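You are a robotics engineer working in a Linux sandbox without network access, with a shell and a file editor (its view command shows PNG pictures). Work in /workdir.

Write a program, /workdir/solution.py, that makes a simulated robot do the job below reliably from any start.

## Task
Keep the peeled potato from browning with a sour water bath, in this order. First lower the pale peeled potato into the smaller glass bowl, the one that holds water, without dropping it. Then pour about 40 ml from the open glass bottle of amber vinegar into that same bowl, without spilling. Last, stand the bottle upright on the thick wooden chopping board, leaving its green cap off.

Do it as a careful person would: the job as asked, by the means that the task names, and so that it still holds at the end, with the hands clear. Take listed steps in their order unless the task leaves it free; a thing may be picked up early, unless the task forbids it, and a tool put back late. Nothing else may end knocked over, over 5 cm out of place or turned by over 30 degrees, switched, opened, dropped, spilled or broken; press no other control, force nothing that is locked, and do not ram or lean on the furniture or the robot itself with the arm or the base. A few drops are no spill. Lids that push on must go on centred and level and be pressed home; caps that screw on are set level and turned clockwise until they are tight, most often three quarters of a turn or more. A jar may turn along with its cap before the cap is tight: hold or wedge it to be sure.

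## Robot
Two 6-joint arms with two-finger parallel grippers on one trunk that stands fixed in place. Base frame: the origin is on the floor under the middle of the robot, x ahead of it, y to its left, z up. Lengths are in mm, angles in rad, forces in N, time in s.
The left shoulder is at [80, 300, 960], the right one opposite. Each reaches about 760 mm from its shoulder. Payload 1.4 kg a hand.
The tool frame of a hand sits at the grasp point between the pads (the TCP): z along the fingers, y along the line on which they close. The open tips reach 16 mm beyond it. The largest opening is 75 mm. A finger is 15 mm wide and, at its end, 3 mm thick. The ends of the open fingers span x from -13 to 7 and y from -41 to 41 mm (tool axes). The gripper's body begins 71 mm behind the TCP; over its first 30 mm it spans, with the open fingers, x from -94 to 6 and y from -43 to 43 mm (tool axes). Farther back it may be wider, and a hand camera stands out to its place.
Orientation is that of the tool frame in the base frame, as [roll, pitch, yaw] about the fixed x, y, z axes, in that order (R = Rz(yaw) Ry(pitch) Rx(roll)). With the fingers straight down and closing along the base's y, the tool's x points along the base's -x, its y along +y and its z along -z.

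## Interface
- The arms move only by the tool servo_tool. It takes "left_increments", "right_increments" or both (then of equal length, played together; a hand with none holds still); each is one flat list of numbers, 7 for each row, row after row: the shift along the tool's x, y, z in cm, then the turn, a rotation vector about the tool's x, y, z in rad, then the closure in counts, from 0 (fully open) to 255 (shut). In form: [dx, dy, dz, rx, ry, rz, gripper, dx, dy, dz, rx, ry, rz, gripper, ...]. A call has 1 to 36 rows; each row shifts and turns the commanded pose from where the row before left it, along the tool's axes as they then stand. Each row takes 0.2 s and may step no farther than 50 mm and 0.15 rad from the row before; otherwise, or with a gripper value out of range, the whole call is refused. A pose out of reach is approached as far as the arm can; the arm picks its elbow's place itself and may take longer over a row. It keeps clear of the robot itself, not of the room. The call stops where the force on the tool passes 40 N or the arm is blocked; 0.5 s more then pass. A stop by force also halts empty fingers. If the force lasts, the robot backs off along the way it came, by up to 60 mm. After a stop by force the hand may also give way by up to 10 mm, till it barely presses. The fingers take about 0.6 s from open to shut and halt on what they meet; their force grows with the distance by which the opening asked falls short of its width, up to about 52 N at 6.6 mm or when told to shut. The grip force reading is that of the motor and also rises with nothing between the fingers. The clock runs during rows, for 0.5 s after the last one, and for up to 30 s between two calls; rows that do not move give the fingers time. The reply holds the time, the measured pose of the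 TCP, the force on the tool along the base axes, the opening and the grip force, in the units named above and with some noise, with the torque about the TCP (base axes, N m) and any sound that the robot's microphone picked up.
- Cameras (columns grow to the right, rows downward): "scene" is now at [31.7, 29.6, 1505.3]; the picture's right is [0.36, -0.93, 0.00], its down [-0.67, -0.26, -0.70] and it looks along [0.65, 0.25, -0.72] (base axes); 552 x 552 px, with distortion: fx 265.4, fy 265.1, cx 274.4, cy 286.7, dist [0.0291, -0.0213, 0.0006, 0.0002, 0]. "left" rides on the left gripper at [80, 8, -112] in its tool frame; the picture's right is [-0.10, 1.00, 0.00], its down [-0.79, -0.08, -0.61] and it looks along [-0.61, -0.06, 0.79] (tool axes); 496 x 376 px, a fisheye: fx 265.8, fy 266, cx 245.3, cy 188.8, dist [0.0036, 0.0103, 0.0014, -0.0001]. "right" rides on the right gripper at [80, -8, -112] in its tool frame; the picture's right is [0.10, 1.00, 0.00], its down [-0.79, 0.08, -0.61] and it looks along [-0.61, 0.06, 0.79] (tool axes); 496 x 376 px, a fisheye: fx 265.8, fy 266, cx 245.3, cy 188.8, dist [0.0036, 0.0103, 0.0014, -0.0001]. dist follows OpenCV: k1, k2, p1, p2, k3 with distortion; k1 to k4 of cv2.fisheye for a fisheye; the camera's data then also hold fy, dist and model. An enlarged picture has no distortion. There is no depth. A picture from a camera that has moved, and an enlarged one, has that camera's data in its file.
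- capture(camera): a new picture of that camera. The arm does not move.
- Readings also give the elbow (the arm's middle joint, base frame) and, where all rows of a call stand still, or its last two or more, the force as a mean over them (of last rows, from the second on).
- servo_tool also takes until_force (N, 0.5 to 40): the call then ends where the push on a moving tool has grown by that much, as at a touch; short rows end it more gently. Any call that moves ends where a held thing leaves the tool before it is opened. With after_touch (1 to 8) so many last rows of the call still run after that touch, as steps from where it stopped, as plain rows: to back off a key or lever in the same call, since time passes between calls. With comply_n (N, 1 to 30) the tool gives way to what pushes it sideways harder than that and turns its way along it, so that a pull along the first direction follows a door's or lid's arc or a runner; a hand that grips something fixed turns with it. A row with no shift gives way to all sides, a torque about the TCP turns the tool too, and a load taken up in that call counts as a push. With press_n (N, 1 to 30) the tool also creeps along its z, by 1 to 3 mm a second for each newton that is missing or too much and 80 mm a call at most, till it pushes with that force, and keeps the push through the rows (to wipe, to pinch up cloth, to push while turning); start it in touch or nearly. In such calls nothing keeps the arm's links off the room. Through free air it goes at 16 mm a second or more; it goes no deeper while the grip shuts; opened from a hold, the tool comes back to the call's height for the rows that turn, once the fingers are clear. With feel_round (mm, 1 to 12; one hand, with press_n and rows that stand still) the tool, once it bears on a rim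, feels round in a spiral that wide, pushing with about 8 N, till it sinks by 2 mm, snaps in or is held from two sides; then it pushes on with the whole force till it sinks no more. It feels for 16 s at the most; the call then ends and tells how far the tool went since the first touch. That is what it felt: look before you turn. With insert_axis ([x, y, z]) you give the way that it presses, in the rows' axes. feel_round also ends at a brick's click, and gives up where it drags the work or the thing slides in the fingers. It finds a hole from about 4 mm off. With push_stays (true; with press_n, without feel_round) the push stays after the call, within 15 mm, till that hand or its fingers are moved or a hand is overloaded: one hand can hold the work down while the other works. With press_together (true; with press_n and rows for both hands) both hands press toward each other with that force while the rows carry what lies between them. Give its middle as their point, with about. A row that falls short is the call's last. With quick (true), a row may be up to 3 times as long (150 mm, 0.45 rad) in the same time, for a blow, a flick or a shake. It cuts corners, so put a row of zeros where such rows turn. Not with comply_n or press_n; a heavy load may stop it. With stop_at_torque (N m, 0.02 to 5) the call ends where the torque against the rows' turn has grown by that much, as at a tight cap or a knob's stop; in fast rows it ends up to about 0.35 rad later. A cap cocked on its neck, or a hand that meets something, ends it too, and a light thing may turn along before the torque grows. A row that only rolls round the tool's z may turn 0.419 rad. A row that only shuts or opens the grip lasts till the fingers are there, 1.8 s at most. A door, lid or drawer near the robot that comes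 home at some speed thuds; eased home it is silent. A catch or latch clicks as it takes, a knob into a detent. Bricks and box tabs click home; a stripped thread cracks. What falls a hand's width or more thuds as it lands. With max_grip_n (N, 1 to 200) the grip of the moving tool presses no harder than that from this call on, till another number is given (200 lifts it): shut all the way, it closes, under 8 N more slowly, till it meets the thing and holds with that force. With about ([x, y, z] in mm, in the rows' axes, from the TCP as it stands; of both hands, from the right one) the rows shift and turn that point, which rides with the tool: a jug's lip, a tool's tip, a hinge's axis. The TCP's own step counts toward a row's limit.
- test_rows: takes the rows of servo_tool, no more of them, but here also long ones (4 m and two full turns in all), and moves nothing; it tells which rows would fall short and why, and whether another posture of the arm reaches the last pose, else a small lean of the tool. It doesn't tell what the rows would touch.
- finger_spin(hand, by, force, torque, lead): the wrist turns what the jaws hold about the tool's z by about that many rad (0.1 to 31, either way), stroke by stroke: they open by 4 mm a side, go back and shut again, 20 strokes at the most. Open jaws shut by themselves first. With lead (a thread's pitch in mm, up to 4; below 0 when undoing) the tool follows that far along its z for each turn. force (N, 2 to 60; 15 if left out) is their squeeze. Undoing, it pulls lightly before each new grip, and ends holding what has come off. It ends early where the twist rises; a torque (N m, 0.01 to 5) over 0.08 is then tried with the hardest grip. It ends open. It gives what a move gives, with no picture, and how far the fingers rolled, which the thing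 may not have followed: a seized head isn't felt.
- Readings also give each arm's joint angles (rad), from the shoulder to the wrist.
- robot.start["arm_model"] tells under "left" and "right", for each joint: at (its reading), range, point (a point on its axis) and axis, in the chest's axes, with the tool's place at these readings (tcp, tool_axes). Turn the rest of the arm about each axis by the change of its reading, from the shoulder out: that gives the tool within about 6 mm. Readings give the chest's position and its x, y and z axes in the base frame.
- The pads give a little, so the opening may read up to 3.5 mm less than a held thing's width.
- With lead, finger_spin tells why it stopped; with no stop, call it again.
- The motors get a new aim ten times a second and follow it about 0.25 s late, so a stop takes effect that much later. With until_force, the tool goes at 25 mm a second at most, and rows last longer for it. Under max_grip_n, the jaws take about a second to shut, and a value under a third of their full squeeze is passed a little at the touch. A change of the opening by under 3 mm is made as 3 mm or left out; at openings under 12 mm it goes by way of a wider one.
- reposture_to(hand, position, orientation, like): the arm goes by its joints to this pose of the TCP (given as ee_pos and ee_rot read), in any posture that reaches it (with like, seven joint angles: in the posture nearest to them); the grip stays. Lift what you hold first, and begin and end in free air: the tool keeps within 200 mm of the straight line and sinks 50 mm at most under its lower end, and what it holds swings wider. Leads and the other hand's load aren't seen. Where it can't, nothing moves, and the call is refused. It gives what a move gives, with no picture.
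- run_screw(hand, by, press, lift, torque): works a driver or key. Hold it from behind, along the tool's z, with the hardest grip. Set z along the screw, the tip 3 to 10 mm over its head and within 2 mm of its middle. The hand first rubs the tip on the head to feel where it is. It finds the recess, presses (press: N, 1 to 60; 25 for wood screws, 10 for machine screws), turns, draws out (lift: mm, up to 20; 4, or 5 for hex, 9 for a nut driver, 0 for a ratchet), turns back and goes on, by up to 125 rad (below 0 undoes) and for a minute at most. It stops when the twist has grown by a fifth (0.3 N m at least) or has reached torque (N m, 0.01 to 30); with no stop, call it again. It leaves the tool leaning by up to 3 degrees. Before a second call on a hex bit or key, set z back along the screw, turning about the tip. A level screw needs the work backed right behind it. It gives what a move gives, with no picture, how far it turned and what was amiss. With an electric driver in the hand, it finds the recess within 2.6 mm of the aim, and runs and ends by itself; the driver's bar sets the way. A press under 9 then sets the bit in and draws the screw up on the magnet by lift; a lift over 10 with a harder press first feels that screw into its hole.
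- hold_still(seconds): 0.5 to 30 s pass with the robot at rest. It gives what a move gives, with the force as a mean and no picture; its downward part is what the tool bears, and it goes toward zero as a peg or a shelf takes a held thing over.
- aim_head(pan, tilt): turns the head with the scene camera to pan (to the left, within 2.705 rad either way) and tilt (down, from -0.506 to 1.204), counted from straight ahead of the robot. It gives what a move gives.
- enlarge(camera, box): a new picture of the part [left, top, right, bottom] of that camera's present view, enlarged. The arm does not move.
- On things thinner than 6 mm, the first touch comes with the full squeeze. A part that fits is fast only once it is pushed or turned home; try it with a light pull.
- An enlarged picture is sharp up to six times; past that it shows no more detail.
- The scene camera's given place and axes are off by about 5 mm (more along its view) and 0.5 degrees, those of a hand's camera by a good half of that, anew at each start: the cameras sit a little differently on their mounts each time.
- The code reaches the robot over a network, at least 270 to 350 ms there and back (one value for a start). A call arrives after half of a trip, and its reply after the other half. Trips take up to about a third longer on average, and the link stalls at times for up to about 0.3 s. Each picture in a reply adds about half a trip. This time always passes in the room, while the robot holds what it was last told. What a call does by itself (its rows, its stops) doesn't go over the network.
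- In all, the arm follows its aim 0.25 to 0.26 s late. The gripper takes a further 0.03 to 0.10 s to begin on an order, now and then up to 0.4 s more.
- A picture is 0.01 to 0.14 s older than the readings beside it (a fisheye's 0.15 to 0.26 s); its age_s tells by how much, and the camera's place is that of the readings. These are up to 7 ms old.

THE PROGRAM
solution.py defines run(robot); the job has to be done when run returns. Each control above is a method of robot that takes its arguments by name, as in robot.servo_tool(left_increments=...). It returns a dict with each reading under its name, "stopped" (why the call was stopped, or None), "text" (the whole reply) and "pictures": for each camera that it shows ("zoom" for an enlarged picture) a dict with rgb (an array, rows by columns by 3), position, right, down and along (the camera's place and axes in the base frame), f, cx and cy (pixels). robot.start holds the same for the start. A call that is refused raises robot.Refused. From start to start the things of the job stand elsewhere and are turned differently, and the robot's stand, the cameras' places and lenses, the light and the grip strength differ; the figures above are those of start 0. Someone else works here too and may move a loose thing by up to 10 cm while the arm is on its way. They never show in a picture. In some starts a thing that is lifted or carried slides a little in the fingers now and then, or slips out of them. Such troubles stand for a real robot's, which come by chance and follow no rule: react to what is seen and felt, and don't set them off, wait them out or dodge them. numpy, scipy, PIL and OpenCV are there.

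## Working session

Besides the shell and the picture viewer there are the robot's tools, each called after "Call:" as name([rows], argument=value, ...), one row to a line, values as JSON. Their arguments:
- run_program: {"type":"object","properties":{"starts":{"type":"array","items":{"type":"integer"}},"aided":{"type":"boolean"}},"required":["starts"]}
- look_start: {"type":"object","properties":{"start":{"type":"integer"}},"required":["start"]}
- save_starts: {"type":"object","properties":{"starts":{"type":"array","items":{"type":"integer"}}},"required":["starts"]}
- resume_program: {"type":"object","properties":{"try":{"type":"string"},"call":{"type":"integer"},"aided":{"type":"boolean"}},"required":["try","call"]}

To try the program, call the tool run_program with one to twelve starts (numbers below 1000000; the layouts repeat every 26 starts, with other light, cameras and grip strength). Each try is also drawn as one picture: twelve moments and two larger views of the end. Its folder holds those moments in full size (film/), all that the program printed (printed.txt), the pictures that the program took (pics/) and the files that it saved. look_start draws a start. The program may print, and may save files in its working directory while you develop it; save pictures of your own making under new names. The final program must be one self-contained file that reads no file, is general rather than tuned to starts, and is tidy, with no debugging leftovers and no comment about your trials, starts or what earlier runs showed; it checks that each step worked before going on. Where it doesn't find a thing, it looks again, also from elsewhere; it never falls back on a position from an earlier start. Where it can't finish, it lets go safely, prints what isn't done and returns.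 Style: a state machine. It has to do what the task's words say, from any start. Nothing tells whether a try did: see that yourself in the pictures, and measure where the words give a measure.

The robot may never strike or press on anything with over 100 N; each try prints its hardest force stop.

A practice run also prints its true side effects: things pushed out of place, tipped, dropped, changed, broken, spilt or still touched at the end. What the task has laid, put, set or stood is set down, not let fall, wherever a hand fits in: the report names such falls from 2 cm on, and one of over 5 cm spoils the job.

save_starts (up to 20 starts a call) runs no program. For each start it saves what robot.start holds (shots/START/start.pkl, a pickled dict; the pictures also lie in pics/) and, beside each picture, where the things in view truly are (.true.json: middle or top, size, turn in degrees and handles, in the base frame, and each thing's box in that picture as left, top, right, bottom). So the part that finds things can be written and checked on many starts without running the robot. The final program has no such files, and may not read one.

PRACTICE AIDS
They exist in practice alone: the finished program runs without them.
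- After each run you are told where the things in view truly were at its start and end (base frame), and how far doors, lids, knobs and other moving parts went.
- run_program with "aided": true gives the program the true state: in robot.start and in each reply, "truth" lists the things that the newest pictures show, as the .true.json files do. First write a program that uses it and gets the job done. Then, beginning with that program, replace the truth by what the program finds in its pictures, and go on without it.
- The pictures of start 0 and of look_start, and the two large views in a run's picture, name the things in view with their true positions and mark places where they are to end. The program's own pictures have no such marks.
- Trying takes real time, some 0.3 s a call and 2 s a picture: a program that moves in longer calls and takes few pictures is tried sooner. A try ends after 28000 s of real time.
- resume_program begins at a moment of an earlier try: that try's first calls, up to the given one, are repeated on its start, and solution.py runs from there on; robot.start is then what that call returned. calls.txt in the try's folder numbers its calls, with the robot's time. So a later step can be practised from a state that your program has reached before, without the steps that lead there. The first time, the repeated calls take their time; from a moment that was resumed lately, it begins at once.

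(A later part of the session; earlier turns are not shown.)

```bash
cd /workdir && cat src/a_base.py src/dev.py src/c_things.py
```

```text
import copy
import math
from functools import partial

import cv2
import numpy as np
from scipy import ndimage
from scipy.optimize import least_squares
from scipy.spatial.distance import cdist
from scipy.spatial.transform import Rotation

UP = np.array([0.0, 0.0, 1.0])
FINGERS_DOWN = np.diag([-1.0, 1.0, -1.0])
OPEN, SHUT = 0, 255
ROW_TIME, MOST_ROWS = 0.2, 36
rad, deg = np.radians, np.degrees


# ---------------------------------------------------------------- geometry

def norm(v):
    return float(np.linalg.norm(v))


def unit(v):
    v = np.asarray(v, float)
    return v / np.linalg.norm(v, axis=-1, keepdims=True)


def dot(a, b):
    return (a * b).sum(-1)


def over(value, allowed):
    return np.maximum(value - allowed, 0.0)


def turn(vector):
    return Rotation.from_rotvec(np.asarray(vector, float)).as_matrix()


def turn_vector(R):
    return Rotation.from_matrix(R).as_rotvec()


def heading(azimuth):
    return np.stack([np.cos(azimuth), np.sin(azimuth), 0.0 * azimuth], -1)


def hand_axes(azimuth, lean, roll=0.0):
    """Tool axes with the fingers leaning from straight down toward an azimuth."""
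    angles = np.stack(np.broadcast_arrays(azimuth, -np.asarray(lean), -np.asarray(roll)), -1)
    return Rotation.from_euler("ZYZ", angles).as_matrix() @ FINGERS_DOWN


def lean_of(R):
    return np.arccos(-R[..., 2, 2])


def euler_axes(yaw, pitch, tilt):
    """Tool axes turned from fingers-down: closing line tilted, then pitched about it, then yawed."""
    return Rotation.from_euler("ZYX", np.stack([yaw, pitch, tilt], -1)).as_matrix() @ FINGERS_DOWN


def inverse(p, R):
    return -R.T @ p, R.T


def between(a, b, step=25.0, step_turn=0.1):
    """Poses on the straight way from pose a (left out) to pose b."""
    w = turn_vector(a[1].T @ b[1])
    n = max(1, math.ceil(norm(b[0] - a[0]) / step), math.ceil(norm(w) / step_turn))
    return [(a[0] + (b[0] - a[0]) * k / n, a[1] @ turn(w * k / n)) for k in range(1, n + 1)]


def through(poses, step=25.0, step_turn=0.1):
    """Poses on the straight ways through a list of poses, the first left out."""
    return [p for a, b in zip(poses, poses[1:]) for p in between(a, b, step, step_turn)]


def stacked(poses):
    return np.array([p for p, _ in poses]), np.array([R for _, R in poses])


def paced(start, waypoints, speed=160.0, spin=0.55):
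    """A pose for each row on the way through the waypoints at the given pace (mm/s, rad/s), easing in and out."""
    p, R = stacked([start] + through([start] + list(waypoints), 4.0, 0.02))
    turns = turn_vector(R[:-1].transpose(0, 2, 1) @ R[1:])
    steps = np.maximum(np.linalg.norm(np.diff(p, axis=0), axis=1) / speed, np.linalg.norm(turns, axis=1) / spin)
    clock = np.append(0.0, np.cumsum(steps + 1e-9))
    count = math.ceil(clock[-1] / ROW_TIME)
    count += 2 if count > 1 else 0
    pace = np.minimum(np.minimum(np.arange(1, count + 1), np.arange(count, 0, -1)), 3)
    places = np.interp(np.cumsum(pace) / pace.sum() * clock[-1], clock, np.arange(len(p)))
    before = np.minimum(places.astype(int), len(p) - 2)
    return [(p[k] + (p[k + 1] - p[k]) * part, R[k] @ turn(turns[k] * part)) for k, part in zip(before, places - before)]


class View:
    """A picture with its camera's lens and place."""

    def __init__(self, picture):
        self.rgb = picture["rgb"]
        self.height, self.width = self.rgb.shape[:2]
        self.origin = np.array(picture["position"], float)
        axes = np.column_stack([picture["right"], picture["down"], picture["along"]])
        self.axes = Rotation.from_matrix(axes).as_matrix()
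        self.focal = np.array([picture["f"], picture.get("fy", picture["f"])], float)
        self.centre = np.array([picture["cx"], picture["cy"]], float)
        self.dist = np.array(picture.get("dist", np.zeros(5)), float)
        self.fisheye = picture.get("model") == "fisheye"

    def moved(self, p, R):
        view = copy.copy(self)
        view.origin, view.axes = p + R @ self.origin, R @ self.axes
        return view

    def nudged(self, shift, spin):
        """The same picture, with its camera shifted and turned in place."""
        return self.moved(self.origin + shift - turn(spin) @ self.origin, turn(spin))

    def box(self, points, margin):
        """The part of the picture, of the picture's own shape, that holds the points."""
        pixels, size = self.project(points).reshape(-1, 2), np.array([self.width, self.height])
        half = size / 2 * np.clip(((np.ptp(pixels, axis=0) + 2 * margin) / size).max(), 1 / 6, 1.0)
        middle = np.clip((pixels.min(0) + pixels.max(0)) / 2, half, size - half)
        return [int(round(v)) for v in (*(middle - half), *(middle + half))]

    def project(self, points):
        c = (np.asarray(points, float) - self.origin) @ self.axes
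        k = self.dist
        if self.fisheye:
            r = np.maximum(np.hypot(c[..., 0], c[..., 1]), 1e-9)
            t = np.arctan2(r, c[..., 2])
            t2 = np.minimum(t * t, 2.5)
            xy = c[..., :2] * (t * (1 + t2 * (k[0] + t2 * (k[1] + t2 * (k[2] + t2 * k[3])))) / r)[..., None]
        else:
            depth = np.maximum(c[..., 2], 1e-3)
            x, y = c[..., 0] / depth, c[..., 1] / depth
            r2 = np.minimum(x * x + y * y, 2.5)
            g = 1 + r2 * (k[0] + r2 * (k[1] + r2 * k[4]))
            xy = np.stack([x * g + 2 * k[2] * x * y + k[3] * (r2 + 2 * x * x),
                           y * g + k[2] * (r2 + 2 * y * y) + 2 * k[3] * x * y], -1)
        return xy * self.focal + self.centre

    def rays(self, pixels):
        pixels = np.asarray(pixels, float)
        xy = ((pixels - self.centre) / self.focal).reshape(-1, 1, 2)
        undistort = cv2.fisheye.undistortPoints if self.fisheye else cv2.undistortPoints
        xy = undistort(xy, np.eye(3), self.dist).reshape(pixels.shape)
        return unit(np.concatenate([xy, np.ones(xy.shape[:-1] + (1,))], -1)) @ self.axes.T

    def on_level(self, pixels, z):
        d = self.rays(pixels)
        return self.origin + d * ((z - self.origin[2]) / d[..., 2])[..., None]

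    def shows(self, pixels, margin=0):
        return ((pixels >= margin) & (pixels <= np.array([self.width, self.height]) - 1 - margin)).all(-1)


def sample(image, pixels):
    """The image's values at any array of pixel places."""
    flat = np.asarray(pixels, np.float32).reshape(-1, 2)
    count = len(flat)
    grid = np.resize(flat, (-(-count // 1024), 1024, 2))
    values = cv2.remap(image, grid, None, cv2.INTER_LINEAR, borderMode=cv2.BORDER_REPLICATE)
    return values.reshape((-1,) + image.shape[2:])[:count].reshape(pixels.shape[:-1] + image.shape[2:])


# ---------------------------------------------------------------- arms

class Kinematics:
    """One arm in closed form: a turning base, three parallel joints, a side swing and a roll."""

    def __init__(self, model, chest):
        used = [i for i, axis in enumerate(model["axis"]) if norm(axis) > 0.5]
        axis = unit(np.array(model["axis"])[used])
        point = np.array(model["point"])[used] + chest
        R = Rotation.from_matrix(np.array(model["tool_axes"]).T).as_matrix()
        wrist = point[5] + axis[5] * ((point[4] - point[5]) @ axis[5])
        self.wrist_in_tool = R.T @ (wrist - np.array(model["tcp"]) - chest)
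        normal = axis[1]
        out = np.cross(normal, UP)
        links = np.array([point[2] - point[1], point[3] - point[2], wrist - point[3]])
        self.base = np.append(point[0][:2], point[1][2])
        self.offset = (point[1] - point[0]) @ out
        self.lengths = np.linalg.norm(links, axis=1)
        slopes = np.arctan2(links @ out, links[:, 2]) % (2 * np.pi)
        slopes[0] = math.atan2(links[0] @ out, links[0][2])
        signs = np.sign([axis[0][2], 1, 1, 1, np.cross(axis[4], R[:, 2]) @ normal, axis[5] @ R[:, 2]])
        travel = (np.array(model["range"])[used].T - np.array(model["at"])[used]) * signs
        self.low, self.high = np.sort(self._angles(math.atan2(out[1], out[0]), slopes, normal, R) + travel, axis=0)
        self.low[2], self.high[2] = max(self.low[2], 0.1), min(self.high[2], np.pi)

    @staticmethod
    def _angles(azimuth, slopes, normal, R):
        swing = np.arcsin(np.clip(dot(R[..., 2], normal), -1, 1))
        roll = np.arctan2(dot(R[..., 0], normal), dot(R[..., 1], normal))
        return np.stack([azimuth, slopes[0], slopes[1] - slopes[0], slopes[2] - slopes[1], swing, roll], -1)

    def angles(self, p, R):
        """Joint angles for tool poses. Out of reach, the elbow's angle turns negative."""
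        upper, fore, last = self.lengths
        wrist = p + R @ self.wrist_in_tool - self.base
        azimuth = np.arctan2(wrist[..., 1], wrist[..., 0])
        out = heading(azimuth)
        last_slope = np.arctan2(dot(R[..., 2], out), R[..., 2, 2]) % (2 * np.pi)
        ahead = dot(wrist, out) - self.offset - last * np.sin(last_slope)
        above = wrist[..., 2] - last * np.cos(last_slope)
        cosine = (ahead ** 2 + above ** 2 - upper ** 2 - fore ** 2) / (2 * upper * fore)
        bend = np.arccos(np.clip(cosine, -1, 1)) - np.maximum(cosine - 1, 0)
        slope = np.arctan2(ahead, above) - np.arctan2(fore * np.sin(bend), upper + fore * np.cos(bend))
        return self._angles(azimuth, (slope, slope + bend, last_slope), np.cross(UP, out), R)

    def chain(self, angles):
        """For joint angles: a point on each joint's axis, these axes, and the tool's pose."""
        out = heading(angles[..., 0])
        normal = np.cross(UP, out)
        slopes = np.cumsum(angles[..., 1:4], -1)[..., None]
        links = out[..., None, :] * np.sin(slopes) + UP * np.cos(slopes)
        points = [self.base + 0 * out, self.base + self.offset * out]
        for k in range(3):
            points.append(points[-1] + self.lengths[k] * links[..., k, :])
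        last, swing, roll = links[..., 2, :], angles[..., 4:5], angles[..., 5:6]
        z, y = last * np.cos(swing) + normal * np.sin(swing), normal * np.cos(swing) - last * np.sin(swing)
        x = np.cross(y, z)
        R = np.stack([x * np.cos(roll) + y * np.sin(roll), y * np.cos(roll) - x * np.sin(roll), z], -1)
        axes = [UP + 0 * out, normal, normal, normal, np.cross(last, normal), z]
        return np.stack(points + points[-1:], -2), np.stack(axes, -2), (points[-1] - R @ self.wrist_in_tool, R)

    def twists(self, p, R):
        """How each joint, and a shift of the whole arm, moves (upper rows) and turns (lower rows) the tool."""
        points, axes, _ = self.chain(self.angles(p, R))
        return np.block([[np.cross(axes, p - points).T, np.eye(3)], [axes.T, np.zeros((3, 3))]])


class Offsets:
    """Kalman estimate of how far an arm truly is from its readings: an offset at each joint and at its foot."""

    def __init__(self, kinematics):
        self.kinematics = kinematics
        self.values = np.zeros(9)
        self.covariance = np.diag([0.03] * 6 + [8.0] * 3) ** 2
        self.joints = None

    def true_pose(self, p, R):
        error = self.kinematics.twists(p, R) @ self.values
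        return p + error[:3], turn(error[3:]) @ R

    def read_pose(self, p, R):
        read = (p, R)
        for _ in range(3):
            error = self.kinematics.twists(*read) @ self.values
            read = (p - error[:3], turn(-error[3:]) @ R)
        return read

    def room(self, angles):
        """How far true joint angles stay from the joints' ends, and the elbow from being nearly straight."""
        read = angles - self.values[:6]
        return np.minimum(read - self.kinematics.low - [0, 0, 0.2, 0, 0, 0], self.kinematics.high - read).min(-1)

    def learn(self, read, point, shift, spin, information):
        """Take in that a point riding with the hand truly lies shifted, and the hand turned, by so much more."""
        joints = self.kinematics.angles(*read)
        if self.joints is not None:
            drift = min(norm(joints - self.joints), 1.5) + 0.05
            self.covariance = self.covariance + drift * np.diag([0.006] * 6 + [2.0] * 3) ** 2
        self.joints = joints
        twists = self.kinematics.twists(*read)
        twists[:3] += np.cross(twists[3:].T, point - self.true_pose(*read)[0]).T
        self.covariance = np.linalg.inv(np.linalg.inv(self.covariance) + twists.T @ information @ twists)
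        self.values = self.values + self.covariance @ twists.T @ information @ np.append(shift, spin)
import pickle  # DEV
np.set_printoptions(precision=1, suppress=True, linewidth=220)  # DEV
def log(*a):  # DEV
    with open('log.txt', 'a') as f: print(*[round(float(x), 3) if isinstance(x, (float, np.floating)) else x for x in a], file=f)  # DEV
def keep(name, data):  # DEV
    keep.n = getattr(keep, 'n', 0) + 1  # DEV
    with open('k%03d_%s.pkl' % (keep.n, name), 'wb') as f: pickle.dump(data, f)  # DEV


# ---------------------------------------------------------------- the things, in mm

TABLE_TOP, BOARD_TOP = 921.0, 960.0
BOARD_HALF = np.array([214.5, 220.0])
BOWL_RADIUS, BOWL_HEIGHT, BOWL_FOOT_RADIUS, BOWL_FLOOR = 97.5, 86.0, 84.0, 5.0
POTATO_HALF = np.array([54.0, 27.0, 23.5])
BOTTLE_RADIUS, BOTTLE_HEIGHT, BOTTLE_WALL, BOTTLE_FLOOR = 33.0, 233.0, 3.0, 6.0
BOTTLE_PROFILE = np.array([[0, 29.0], [2, 31.4], [6, 32.8], [126, 32.9], [133, 32.5], [142, 30.6], [162, 24.0],
                           [182, 16.6], [192, 13.7], [200, 12.7], [233, 12.9]])
RING_HEIGHT, RING_RADIUS, LABEL_TOP = 215.0, 15.2, 122.5


def bottle_radius(z):
    return np.interp(z, *BOTTLE_PROFILE.T)


def liquid_volume(level, tilt):
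    """The ml in a tilted bottle whose liquid's surface cuts the axis at that height."""
    z = np.arange(BOTTLE_FLOOR + 0.25, BOTTLE_HEIGHT, 0.5)
    radius = bottle_radius(z) - BOTTLE_WALL
    cut = np.clip((z - level) / (radius * math.tan(tilt)), -1.0, 1.0)
    return float((radius ** 2 * (np.arccos(cut) - cut * np.sqrt(1 - cut ** 2))).sum() * 0.5 / 1000.0)


def circle(centre, radius, count=24):
    angles = np.linspace(0, 2 * np.pi, count, endpoint=False)
    return np.asarray(centre)[..., None, :] + radius * np.stack([np.cos(angles), np.sin(angles), 0 * angles], -1)


class Board:
    def __init__(self, x, y, yaw):
        self.centre, self.axes = np.array([x, y, BOARD_TOP]), turn(UP * yaw)

    def outside(self, points):
        """How far points lie outside the board's outline; negative inside."""
        over = np.abs(((points - self.centre) @ self.axes)[..., :2]) - BOARD_HALF
        return np.linalg.norm(np.maximum(over, 0), axis=-1) + np.minimum(over.max(-1), 0)

    def put(self, points):
        """The places under the points, on the board or on the table."""
        level = np.where(self.outside(points) < 0, BOARD_TOP, TABLE_TOP)
        return np.concatenate([points[..., :2], level[..., None]], -1)

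    def distance(self, points):
        side, above = self.outside(points), points[..., 2] - BOARD_TOP
        return np.hypot(np.maximum(side, 0), np.maximum(above, 0)) + np.minimum(np.maximum(side, above), 0)


class Bowl:
    def __init__(self, foot):
        self.foot = np.asarray(foot, float)
        self.rim = self.foot + BOWL_HEIGHT * UP

    def hull(self):
        return np.vstack([circle(self.foot, BOWL_FOOT_RADIUS), circle(self.rim, BOWL_RADIUS)])

    def distance(self, points, hollow=False):
        """Distance from the bowl as a solid, or from its glass wall alone."""
        d = points - self.foot
        z = np.clip(d[..., 2], 0, BOWL_HEIGHT)
        wall = BOWL_FOOT_RADIUS + (BOWL_RADIUS - BOWL_FOOT_RADIUS) * z / BOWL_HEIGHT - 3.0
        side = np.hypot(d[..., 0], d[..., 1]) - wall
        return np.hypot(side if hollow else over(side, 0.0), d[..., 2] - z) - 3.0


class Potato:
    WEIGHT, WIDTHS = 1.4, (40.0, 68.0)  # N, and the openings that a good grasp can read

    def __init__(self, centre, axes):
        self.centre, self.axes = np.asarray(centre, float), axes
        self.yaw = math.atan2(axes[1, 0], axes[0, 0])

    def moved(self, p, R):
        return Potato(p + R @ self.centre, R @ self.axes)

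    def balls(self):
        return np.array([[*(self.centre + s * self.axes[:, 0]), 28.0] for s in (-27.0, 0.0, 27.0)])

    def hull(self):
        shell = [circle(UP * math.sin(t), math.cos(t), 16) for t in (-1.2, -0.6, 0.0, 0.6, 1.2)]
        return self.centre + (np.vstack(shell) * POTATO_HALF) @ self.axes.T

    def distance(self, points):
        d = (points - self.centre) @ self.axes
        d[..., 0] = np.maximum(np.abs(d[..., 0]) - (POTATO_HALF[0] - POTATO_HALF[1]), 0)
        return np.linalg.norm(d, axis=-1) - POTATO_HALF[1]


class Bottle:
    WEIGHT, EMPTY_WEIGHT, WIDTHS = 6.7, 3.2, (57.0, 68.0)

    def __init__(self, foot, axis=UP):
        self.foot, self.axis = np.asarray(foot, float), unit(axis)
        self.centre, self.tilt = self.at(85.0), math.acos(np.clip(self.axis[2], -1.0, 1.0))

    def at(self, height):
        return self.foot + height * self.axis

    def moved(self, p, R):
        return Bottle(p + R @ self.foot, R @ self.axis)

    def balls(self):
        rim = self.hull()[:12:2]
        body = [[*self.at(z), bottle_radius(z) + 2.0] for z in (35.0, 60.0, 85.0, 110.0, 130.0, 155.0, 175.0, 195.0, 220.0)]
        return np.vstack([np.column_stack([rim, np.zeros(len(rim))]), body])

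    def hull(self):
        axes = Rotation.align_vectors(self.axis, UP)[0].as_matrix()
        return self.foot + np.vstack([circle(z * UP, r + 2.0, 12) for z, r in BOTTLE_PROFILE[[0, 2, 4, -1]]]) @ axes.T

    def distance(self, points):
        d = points - self.foot
        along = d @ self.axis
        z = np.clip(along, 0, BOTTLE_HEIGHT)
        side = np.linalg.norm(d - along[..., None] * self.axis, axis=-1) - bottle_radius(z)
        return np.where(along == z, side, np.hypot(np.maximum(side, 0), along - z))


class Dose:
    """The account of the vinegar, with a model of its flow: what a tilted bottle cannot keep drains as over a weir."""

    WANTED, ENOUGH = 40.0, 36.5  # ml
    RATE, LEAST_TIME, USUAL_TIME, MOST_TIME = 0.0137, 2.4, 5.5, 9.0
    TILTS = rad(np.arange(50.0, 90.0, 0.05))

    def __init__(self):
        mouth = BOTTLE_PROFILE[-1, 1] - BOTTLE_WALL
        self.kept = [liquid_volume(BOTTLE_HEIGHT - mouth * math.tan(tilt), tilt) for tilt in self.TILTS]
        self.poured, self.volume, self.last_sip, self.doubted = 0.0, None, None, math.inf
        self.new_grasp()

    def new_grasp(self):
        """Till it has been seen to flow, reckon with a bottle that is steeper than the arm reads."""
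        self.sips, self.tilt_error = [], rad(4.0)

    def done(self):
        return self.poured >= self.ENOUGH

    def drained(self, volume, tilt, seconds):
        excess = over(volume, np.interp(tilt, self.TILTS, self.kept))
        return excess * (1.0 - (1.0 + self.RATE * np.sqrt(excess) * seconds) ** -2)

    def next_amount(self):
        """The greater part of what is missing, and at last all of it."""
        missing = self.WANTED - self.poured
        return min(missing, np.clip(0.6 * missing, 6.0, 20.0))

    def next_tilt(self):
        return self.TILTS[np.abs(self.drained(self.volume, self.TILTS, self.USUAL_TIME) - self.next_amount()).argmin()] - self.tilt_error

    def time_for(self, tilt):
        """How long the next sip has to last at the tilt that the bottle has come to."""
        times = np.arange(self.LEAST_TIME, self.MOST_TIME, 0.1)
        return times[np.abs(self.drained(self.volume, tilt + self.tilt_error, times) - self.next_amount()).argmin()]

    def believes(self, volume):
        """A volume that the last sip can hardly explain counts only when it is read twice."""
        believed = self.last_sip is None or -6.0 < self.volume - volume < 40.0 or abs(volume - self.doubted) < 6.0
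        self.doubted = math.inf if believed else volume
        return believed

    def note(self, volume):
        """Take in a measured volume, and find the greatest error of the tilt that explains the latest sips."""
        if self.last_sip is not None:
            self.poured += self.volume - volume
            self.sips.append((self.volume, *self.last_sip, self.volume - volume))
            errors = rad(np.arange(-9.0, 9.0, 0.05))
            misfit = sum(0.5 ** age * (self.drained(before, tilt + errors, seconds) - amount) ** 2
                         for age, (before, tilt, seconds, amount) in enumerate(reversed(self.sips)))
            self.tilt_error = errors[misfit < misfit.min() + 1.0].max()
        self.volume, self.last_sip = volume, None
```

```bash
cd /workdir && cat src/d_vision.py src/e_register.py
```

```text
# ---------------------------------------------------------------- finding things in pictures

BOWL_SEEN, POTATO_SEEN, RING_SEEN, OUTLINE_SEEN, LEVEL_SEEN = 0.5, 0.25, 0.2, 0.5, 0.3


def log_colours(view, blur):
    return np.log(cv2.GaussianBlur(view.rgb.astype(np.float32), (0, 0), blur) + 10.0)


def level_grid(centre, half, step, yaw=0.0):
    """A square grid of points on a level plane."""
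    offsets = np.arange(-half, half + step / 2, step)
    x, y = np.meshgrid(offsets, offsets, indexing="ij")
    return centre + np.stack([x, y, 0 * x], -1) @ turn(UP * yaw).T


def covered(view, things, margin):
    """Mask of the pixels that the things take up."""
    mask = np.zeros((view.height, view.width), np.uint8)
    for thing in things:
        pixels = np.clip(view.project(thing.hull()), -2000, 2000)
        cv2.fillConvexPoly(mask, cv2.convexHull(np.round(pixels).astype(np.int32)), 1)
    return cv2.dilate(mask, np.ones((2 * margin + 1,) * 2, np.uint8)) > 0


def climb(score, start, steps, rounds=9, batch=120):
    """Shrinking random search for the highest score of a batch-wise function."""
    random = np.random.default_rng(0)
    best, steps = np.array(start, float), np.array(steps, float)
    for _ in range(rounds):
        trials = np.vstack([best, best + random.normal(size=(batch, len(best))) * steps])
        scores = score(trials)
        best, steps = trials[scores.argmax()], steps * 0.68
    return best, float(scores.max())


def find_board(view):
    """The board: the patch of its size that is most orange against what lies around it."""
    rgb = cv2.GaussianBlur(view.rgb.astype(np.float32), (0, 0), 0.8)
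    orange = rgb[..., 0] - rgb[..., 2]
    step, best = 5.0, (0.0, None)
    inner = tuple(int(2 * h / step) | 1 for h in BOARD_HALF)
    outer = tuple(n + 10 for n in inner)
    share = np.prod(inner) / np.prod(outer)
    for yaw in rad(np.arange(-30, 31, 5)):
        grid = level_grid(np.array([600.0, 100.0, BOARD_TOP]), 650.0, step, yaw)
        pixels = view.project(grid)
        top = sample(orange, pixels)
        inside = ndimage.uniform_filter(top, inner)
        around = (ndimage.uniform_filter(top, outer) - share * inside) / (1 - share)
        in_view = ndimage.uniform_filter(view.shows(pixels).astype(np.float32), outer, mode="constant") > 0.97
        peak = np.unravel_index(((inside - around) * in_view).argmax(), top.shape)
        contrast = (inside - around)[peak] * in_view[peak]
        if contrast > best[0]:
            best = (contrast, (*grid[peak][:2], yaw), contrast / inside[peak])
    log('find board', best)  # DEV
    return Board(*best[1]) if best[1] and best[2] > 0.25 else None


def refine_board(view, board):
    """Lay the board's outline on the edges where its top is brighter than what lies beyond."""
    red = log_colours(view, 0.8)[..., 0].copy()
    along = np.linspace(-0.9, 0.9, 40)
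    normals = np.repeat([[1.0, 0], [-1, 0], [0, 1], [0, -1]], len(along), axis=0)
    edge = (normals + np.tile(along, 4)[:, None] * normals[:, ::-1]) * BOARD_HALF

    def score(trials):
        axes = Rotation.from_rotvec(trials[:, 2:] * UP).as_matrix()[:, :, :2]
        centres = np.column_stack([trials[:, :2], np.full(len(trials), BOARD_TOP)])
        inner, outer = (sample(red, view.project(centres[:, None] + (edge + s * normals) @ axes.transpose(0, 2, 1)))
                        for s in (-5.0, 5.0))
        return np.tanh(inner - outer).mean(-1)

    start = (*board.centre[:2], turn_vector(board.axes)[2])
    best, quality = climb(score, start, (12.0, 12.0, 0.04))
    log('board', best, quality)  # DEV
    return Board(*best) if quality > 0.2 else None


def find_bowl(view, near, reach, hidden, share=0.6):
    """The water bowl, by the dark and bright lines that its rim draws, and how clearly at least that share of it shows."""
    colours, free = log_colours(view, 0.6).mean(-1), (~hidden).astype(np.float32)
    ring = circle(np.zeros(3), 1.0, 144)
    rim_radius, rim_level = BOWL_RADIUS - 2.0, BOARD_TOP + BOWL_HEIGHT - 1.5

    def score(trials):
        centres = np.column_stack([trials, np.full(len(trials), rim_level)])
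        bands = np.stack([sample(colours, view.project(centres[:, None] + ring * (rim_radius + s)))
                          for s in (-3.0, -1.5, 0.0, 1.5, 3.0)])
        bands = bands.reshape(5, len(trials), -1, 4).mean(-1)
        pixels = view.project(centres[:, None] + ring[1::4] * rim_radius)
        usable = sample(free, pixels) * view.shows(pixels, 3)
        lines = np.tanh(np.abs(np.diff(bands, 2, axis=0)).mean(0) / 0.12)
        return (lines * usable).sum(-1) / np.maximum(usable.sum(-1), share * usable.shape[-1])

    trials = level_grid(near, reach, 3.0).reshape(-1, 3)[:, :2]
    scores = np.concatenate([score(part) for part in np.array_split(trials, len(trials) // 1000 + 1)])
    best, quality = climb(score, trials[scores.argmax()], (1.5, 1.5), 4, 40)
    log('bowl', best, quality, np.median(scores))  # DEV
    return Bowl(np.append(best, BOARD_TOP)), quality


def paleness(view, board):
    """For each pixel, how far its colour leans from the board's wood toward the yellow of peeled potato."""
    colours = log_colours(view, 1.0)
    pixels = np.stack(np.meshgrid(np.arange(4, view.width, 8), np.arange(4, view.height, 8)), -1)
    on_board = (view.rays(pixels)[..., 2] < -0.15) & (board.outside(view.on_level(pixels, BOARD_TOP)) < -10.0)
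    wood = colours[4::8, 4::8][on_board] if on_board.sum() > 40 else colours.reshape(-1, 3)
    wood = np.median(wood[wood[:, 0] > np.percentile(wood[:, 0], 90) - 0.7], axis=0)
    red, green, blue = np.moveaxis(colours - wood, -1, 0)
    pale = (green - red) - 0.25 * (blue - red)
    return np.where((green > -1.0) & (green - red < 0.5), pale, 0.0).astype(np.float32)


class PotatoFinder:
    """Scores poses of the lying potato in one picture, by how pale its outline's inside is against the outside."""

    ANGLES = np.linspace(0, 2 * np.pi, 48, endpoint=False)

    def __init__(self, view, board, hidden=None):
        self.view, self.board = view, board
        self.colours = log_colours(view, 0.8)
        self.pale = np.clip(paleness(view, board), 0.0, 0.14) / 0.14
        self.free = np.ones(self.pale.shape, np.float32) if hidden is None else (~hidden).astype(np.float32)

    def outline(self, centres, axes, sizes):
        """Points (size, pose, angle) where the line of sight grazes the potato, grown about its middle."""
        eye = np.einsum("nji,nj->ni", axes, self.view.origin - centres) / POTATO_HALF
        square = dot(eye, eye)[:, None]
        u = unit(np.cross(eye, [1.0, 0.013, 0.007]))
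        v = unit(np.cross(eye, u))
        around = np.cos(self.ANGLES)[:, None] * u[:, None] + np.sin(self.ANGLES)[:, None] * v[:, None]
        ball = (eye / square)[:, None] + np.sqrt(np.maximum(1 - 1 / square, 0))[:, None] * around
        return centres[:, None] + np.multiply.outer(sizes, (ball * POTATO_HALF) @ axes.transpose(0, 2, 1))

    def lying(self, trials):
        return self.board.put(trials) + POTATO_HALF[2] * UP, turn(trials[:, 2:] * UP)

    def score(self, centres, axes):
        pixels = self.view.project(self.outline(centres, axes, np.array([0.3, 0.65, 0.9, 1.1, 1.3])))
        usable = sample(self.free, pixels) * self.view.shows(pixels, 1)
        pale = sample(self.pale, pixels)
        inside = (pale[:3] * usable[:3]).sum((0, 2)) / (usable[:3].sum((0, 2)) + 6.0)
        outside = (pale[3:] * usable[3:]).sum((0, 2)) / (usable[3:].sum((0, 2)) + 1.0)
        step = sample(self.colours, pixels[2]) - sample(self.colours, pixels[3])
        both = usable[2] * usable[3]
        edge = (np.tanh(np.linalg.norm(step, axis=-1) / 0.4) * both).sum(-1) / (both.sum(-1) + 2.0)
        return (inside - outside) * np.minimum(both.mean(-1) / 0.6, 1.0), edge

    def search(self, near, reach, last=None):
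        """The potato within reach of a place, and how clearly it shows. What the picture cannot tell stays as it last was."""
        def merit(trials):
            centres, axes = self.lying(trials)
            contrast, edge = self.score(centres, axes)
            change = np.hypot(np.linalg.norm(centres - last.centre, axis=-1) / 40.0, np.sin(trials[:, 2] - last.yaw)) if last else 0.0
            return contrast * (0.5 + edge) - 0.2 * np.tanh(change)

        places = level_grid(near, reach, 6.0).reshape(-1, 3)
        middles = self.view.project(self.lying(places)[0])
        pale = sample(cv2.GaussianBlur(self.pale * self.free, (0, 0), 4.0), middles) * self.view.shows(middles)
        places = places[np.argsort(-pale)[:900]]
        trials = np.vstack([places * [1, 1, 0] + yaw * UP for yaw in np.arange(6) * np.pi / 6])
        best = climb(merit, trials[merit(trials).argmax()], (4.0, 4.0, 0.2), 8, 60)[0]
        centres, axes = self.lying(best[None])
        contrast, edge = self.score(centres, axes)
        log('potato', best, contrast[0], edge[0])  # DEV
        return Potato(centres[0], axes[0]), float(contrast[0])


class BottleFinder:
    """Scores bottle poses in one picture, by the glass's outline and the green ring on the neck."""

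    HEIGHTS = np.linspace(8.0, 208.0, 80)
    RUN = 5

    def __init__(self, view, hidden=None):
        self.view = view
        self.colours = log_colours(view, 0.7)
        self.green = np.clip(self.colours[..., 1] - self.colours[..., 0] + 0.05, 0.0, 0.45) / 0.45
        self.free = np.ones(self.green.shape, np.float32) if hidden is None else (~hidden).astype(np.float32)

    def _frame(self, feet, axes):
        """For each pose: the camera's height along the axis, its distance, the ways toward it and across."""
        to_camera = self.view.origin - feet
        height = (to_camera * axes).sum(-1, keepdims=True)
        toward = to_camera - height * axes
        distance = np.linalg.norm(toward, axis=-1, keepdims=True)
        return height, distance, toward / distance, np.cross(axes, toward / distance)

    def outline(self, feet, axes):
        """Points (pose, side, height) where the line of sight grazes the glass."""
        height, distance, toward, across = self._frame(feet, axes)
        z = self.HEIGHTS
        r, slope = bottle_radius(z), (bottle_radius(z + 3) - bottle_radius(z - 3)) / 6
        sine = np.clip((r + slope * (height - z)) / distance, -0.98, 0.98)
        middle = feet[:, None] + z[:, None] * axes[:, None] + (r * sine)[..., None] * toward[:, None]
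        half = (r * np.sqrt(1 - sine ** 2))[..., None] * across[:, None]
        return np.stack([middle - half, middle + half], 1)

    def arc(self, feet, axes, z, radius, angles):
        """Points on the near side of a circle round the bottle."""
        _, _, toward, across = self._frame(feet, axes)
        around = np.cos(angles)[:, None] * toward[:, None] + np.sin(angles)[:, None] * across[:, None]
        return (feet + z * axes)[:, None] + radius * around

    def _usable(self, pixels):
        return sample(self.free, pixels) * self.view.shows(pixels, 1)

    def _edges(self, points):
        pixels = self.view.project(points)
        normal = unit(np.gradient(pixels, axis=-2))[..., ::-1] * [1, -1]
        step = sample(self.colours, pixels + normal) - sample(self.colours, pixels - normal)
        runs = step.reshape(len(points), -1, self.RUN, 3).mean(2)
        usable = self._usable(pixels).reshape(len(points), -1, self.RUN).min(-1)
        strength = np.sqrt(np.linalg.norm(runs, axis=-1) / 0.5)
        return (np.tanh(strength) * usable + 0.4 * (1 - usable)).mean(-1)

    def ring_score(self, feet, axes):
        pixels = [self.view.project(self.arc(feet, axes, RING_HEIGHT + rise, RING_RADIUS - 0.5, np.linspace(-1.3, 1.3, 11)))
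                  for rise in (-5.5, 0.0, 4.5)]
        below, on, above = (sample(self.green, p) for p in pixels)
        return ((on - 0.5 * (below + above)) * self._usable(pixels[1])).mean(-1)

    def outline_score(self, feet, axes):
        return self._edges(self.outline(feet, axes))

    def base_score(self, feet, axes):
        return self._edges(self.arc(feet, axes, 1.5, 30.8, np.linspace(-1.1, 1.1, 20)))

    def search(self, feet):
        """The standing place, of those given, that fits best, and how well the ring and the outline fit."""
        ring = np.concatenate([self.ring_score(part, UP + 0 * part) for part in np.array_split(feet, len(feet) // 5000 + 1)])
        feet = feet[np.argsort(-ring)[:60]]
        start = feet[(self.ring_score(feet, UP + 0 * feet) + self.outline_score(feet, UP + 0 * feet)).argmax()]
        return self.fit(Bottle(start), 2.0, 0.01)

    def fit(self, guess, shift, tilt, depth=1.0):
        """The pose near the guess that fits best. It may be off by shift (mm) and tilt (rad), in depth by a share of that."""
        toward, across = (way[0] for way in self._frame(guess.foot[None], guess.axis[None])[2:])
        ways = np.array([guess.axis, across, toward])
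        spread = np.array([shift, shift, shift * depth, tilt, tilt * depth])
        pivot = 120.0

        def poses(trials):
            axes = unit(guess.axis + trials[:, 3:] @ ways[1:])
            return guess.at(pivot) + trials[:, :3] @ ways - pivot * axes, axes

        def score(trials):
            feet, axes = poses(trials)
            return (self.outline_score(feet, axes) + 0.5 * self.ring_score(feet, axes)
                    + 0.1 * self.base_score(feet, axes) - 0.004 * ((trials / spread) ** 2).sum(-1))

        trials = np.random.default_rng(1).normal(size=(2000, 5)) * spread
        starts = trials[np.argsort(-score(trials))[:3]]
        best = max((climb(score, start, spread * 0.3) for start in starts), key=lambda found: found[1])[0]
        feet, axes = poses(climb(score, best, np.minimum(spread * 0.2, [1, 1, 1, 0.008, 0.008]), 7)[0][None])
        return Bottle(feet[0], axes[0]), float(self.ring_score(feet, axes)[0]), float(self.outline_score(feet, axes)[0])


def find_level(view, bottle):
    """The height on a leaning bottle's axis at which the liquid's surface lies, and how clearly it shows."""
    colours = log_colours(view, 0.6)
    low = unit(bottle.axis * bottle.axis[2] - UP)
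    near = np.cross(bottle.axis, low)
    near *= np.sign(near @ (view.origin - bottle.foot))
    levels, share = np.arange(85.0, 185.0, 0.1), np.linspace(0.4, 0.9, 20)
    z = levels[:, None] + 0 * share
    for _ in range(8):
        radius = bottle_radius(z) - BOTTLE_WALL
        z = levels[:, None] + math.tan(bottle.tilt) * share * radius
    around = share[:, None] * low + np.sqrt(1 - share ** 2)[:, None] * near
    lines = bottle.foot + z[..., None] * bottle.axis + radius[..., None] * around
    usable = np.clip((z - LABEL_TOP - 3.0) / 2.0, 0.0, 1.0)

    def step(above, below):
        """By how much red and blue are brighter above each line than below it."""
        change = sample(colours, view.project(lines + above * UP)) - sample(colours, view.project(lines - below * UP))
        return change[..., 0], change[..., 2]

    def mean(values):
        return over((np.tanh(values) * usable).sum(-1) / (usable.sum(-1) + 2.0), 0.0)

    red, blue = step(2.0, 2.0)
    sharp = mean(step(0.6, 0.6)[1] / 0.25)
    scores = np.sqrt(sharp * mean(np.minimum(blue, 2.0 * (blue - red)) / 0.3))
    peak = np.flatnonzero(scores >= np.maximum(0.75 * scores.max(), ndimage.maximum_filter1d(scores, 51))).max()
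    weights = over(sharp, 0.6 * sharp[peak]) * (np.abs(levels - levels[peak]) < 2.0)
    level = float(weights @ levels / max(weights.sum(), 1e-9))

    # Churned liquid stands higher than it is; it shows by a deeper amber or by a dark band at its top.
    amber = sample(colours[..., 0] - colours[..., 2], view.project(lines))
    deep = (z > LABEL_TOP + 2.5) & (z < LABEL_TOP + 8.5)
    depth = np.percentile(amber[deep], 75) - np.median(amber[peak:peak + 120])
    band = np.median(step(2.0, 1.5)[0][peak])
    log('level', level, scores[peak], scores[np.abs(levels - levels[peak]) > 3].max(), 'depth', depth, 'band', band)  # DEV
    return level - 4.0 * bool(depth > 0.8 or band > 0.34), float(scores[peak])


def local_contrast(brightness, mask):
    """Fine pattern of brightness within a mask, free of the light's level."""
    weight = mask.astype(np.float32)
    values = np.log(brightness.astype(np.float32) + 8.0) * weight

    def blur(sigma):
        return cv2.GaussianBlur(values, (0, 0), sigma) / (cv2.GaussianBlur(weight, (0, 0), sigma) + 1e-4)

    return (blur(1.0) - blur(9.0)) * weight


def match_patches(expected, usable, seen, reach, half=16):
    """Pixels of the expected picture, and where their surroundings are found in the seen one."""
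    padded = np.pad(seen, reach + half)
    share = ndimage.uniform_filter(usable.astype(np.float32), 2 * half + 1, mode="constant")
    places = np.argwhere(share[::12, ::12] > 0.9) * 12
    places = places[(places >= half).all(1) & (places < np.array(seen.shape) - half).all(1)]
    pairs = []
    for y, x in places[::len(places) // 200 + 1]:
        fit = cv2.matchTemplate(padded[y:y + 2 * (reach + half) + 1, x:x + 2 * (reach + half) + 1],
                                expected[y - half:y + half + 1, x - half:x + half + 1], cv2.TM_CCOEFF_NORMED)
        j, i = np.unravel_index(fit.argmax(), fit.shape)
        if fit[j, i] > 0.5 and 0 < i < 2 * reach and 0 < j < 2 * reach:
            dx, dy = (0.5 * (a - c) / (a - 2 * b + c - 1e-9) for a, b, c in (fit[j, i - 1:i + 2], fit[j - 1:j + 2, i]))
            pairs.append((x, y, x + i - reach + dx, y + j - reach + dy))
    pairs = np.array(pairs, float).reshape(-1, 4)
    return pairs[:, :2], pairs[:, 2:]


def locate_camera(view, scene):
    """Shift and turn of a hand camera that lay the board's grain on that in the head camera's overview."""
    pixels = np.stack(np.meshgrid(np.arange(view.width), np.arange(view.height)), -1).astype(float)
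    rays = view.rays(pixels) @ view.axes
    rgb = view.rgb.astype(np.float32)
    seen = local_contrast(rgb[..., 1], (rgb[..., 0] > 1.25 * rgb[..., 2] + 5) & (rgb[..., 0] > 50))
    overview, board, things = scene.overview, scene.board, scene.things()
    spread = np.array([15.0] * 3 + [0.08] * 3)
    placed = view
    for reach, tolerance in ((56, 5.0), (12, 2.5), (5, 1.5)):
        ways = rays @ placed.axes.T
        points = placed.origin + ways * ((BOARD_TOP - placed.origin[2]) / np.minimum(ways[..., 2:], -1e-3))
        above = overview.project(points)
        usable = ((ways[..., 2] < -0.22) & (board.outside(points) < 0) & overview.shows(above)
                  & (sample(scene.open_wood, above) > 0.5) & ~covered(placed, things, 4))
        expected = local_contrast(sample(overview.rgb[..., 1].astype(np.float32), above), usable)
        source, found = match_patches(expected, usable, seen, reach)
        if len(source) < 10:
            return None
        points, ways = placed.on_level(source, BOARD_TOP), view.rays(found) @ view.axes
        agreeing = cv2.solvePnPRansac(points, ways[:, :2] / ways[:, 2:], np.eye(3), None, iterationsCount=500,
                                      reprojectionError=tolerance / view.focal[0], flags=cv2.SOLVEPNP_AP3P)[3]
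        if agreeing is None or len(agreeing) < 10:
            return None
        points, found = points[agreeing[:, 0]], found[agreeing[:, 0]]

        def misfit(x):
            moved = view.nudged(*np.split(x * spread, 2))
            return np.append((moved.project(points) - found).ravel(), x)

        fit = least_squares(misfit, np.zeros(6), loss="soft_l1")
        shift, spin = np.split(fit.x * spread, 2)
        placed = view.nudged(shift, spin)
    log('locate', len(source), len(points), np.std(fit.fun), shift, deg(spin))  # DEV
    if len(points) < 20 or np.abs(fit.x).max() > 3.5:
        return None
    slopes = fit.jac[:-6] / spread
    covariance = 4.0 * np.linalg.inv(slopes.T @ slopes) + np.diag([1.0] * 3 + [0.004] * 3) ** 2
    return shift, spin, np.linalg.inv(covariance)


FINGER_EDGES = np.array([[[-37.9, 37.0, -33.3], [-3.5, 36.4, 13.9]], [[6.6, 37.1, 15.1], [5.5, 41.0, -50.7]],
                         [[7.0, 39.8, 15.7], [6.9, 44.8, -12.0]], [[6.9, 44.8, -12.0], [14.0, 55.1, -57.7]]])


def mount_shift(view):
    """How far a hand camera (placed in tool axes) sits from its given place, by where it sees the open fingers."""
    brightness = log_colours(view, 0.8).mean(-1)
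    edges = np.moveaxis(np.linspace(FINGER_EDGES[:, 0], FINGER_EDGES[:, 1], 14)[1:-1], 0, 1)
    edges = np.concatenate([edges, edges * [1, -1, 1]])

    def score(trials):
        pixels = view.project(edges - trials[:, None, None])
        normal = unit(np.gradient(pixels, axis=-2))[..., ::-1] * [1, -1]
        step = sample(brightness, pixels + normal) - sample(brightness, pixels - normal)
        return np.tanh(np.sqrt(np.abs(step.reshape(len(trials), -1, 4).mean(-1)) / 0.5)).mean(-1)

    trials = np.random.default_rng(0).normal(size=(2500, 3)) * 4.0
    shift, quality = climb(score, trials[score(trials).argmax()], (1.5, 1.5, 1.5), 7, 60)
    log('mount', shift, quality)  # DEV
    return shift


def own_fingers(view, arm):
    """Mask of what a hand's own fingers and gripper cover in its camera's picture."""
    h = arm.opening / 2
    finger = np.array([[8, h - 1, 17], [-7, h - 1, 17], [8, h + 5, 17], [8, h + 24, -55], [8, h - 1, -70], [-62, h - 1, -70]])
    rack = np.array([[x, y, z] for x in (8.0, -90.0) for y in (-60.0, 0.0, 60.0) for z in (-65.0, -100.0)])
    mask = np.zeros((view.height, view.width), np.uint8)
    p, R = arm.pose
    for part in (finger, finger * [1, -1, 1], rack):
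        pixels = np.clip(view.project(p + part @ R.T), -3000, 3000)
        cv2.fillConvexPoly(mask, cv2.convexHull(np.round(pixels).astype(np.int32)), 1)
    return mask > 0
```

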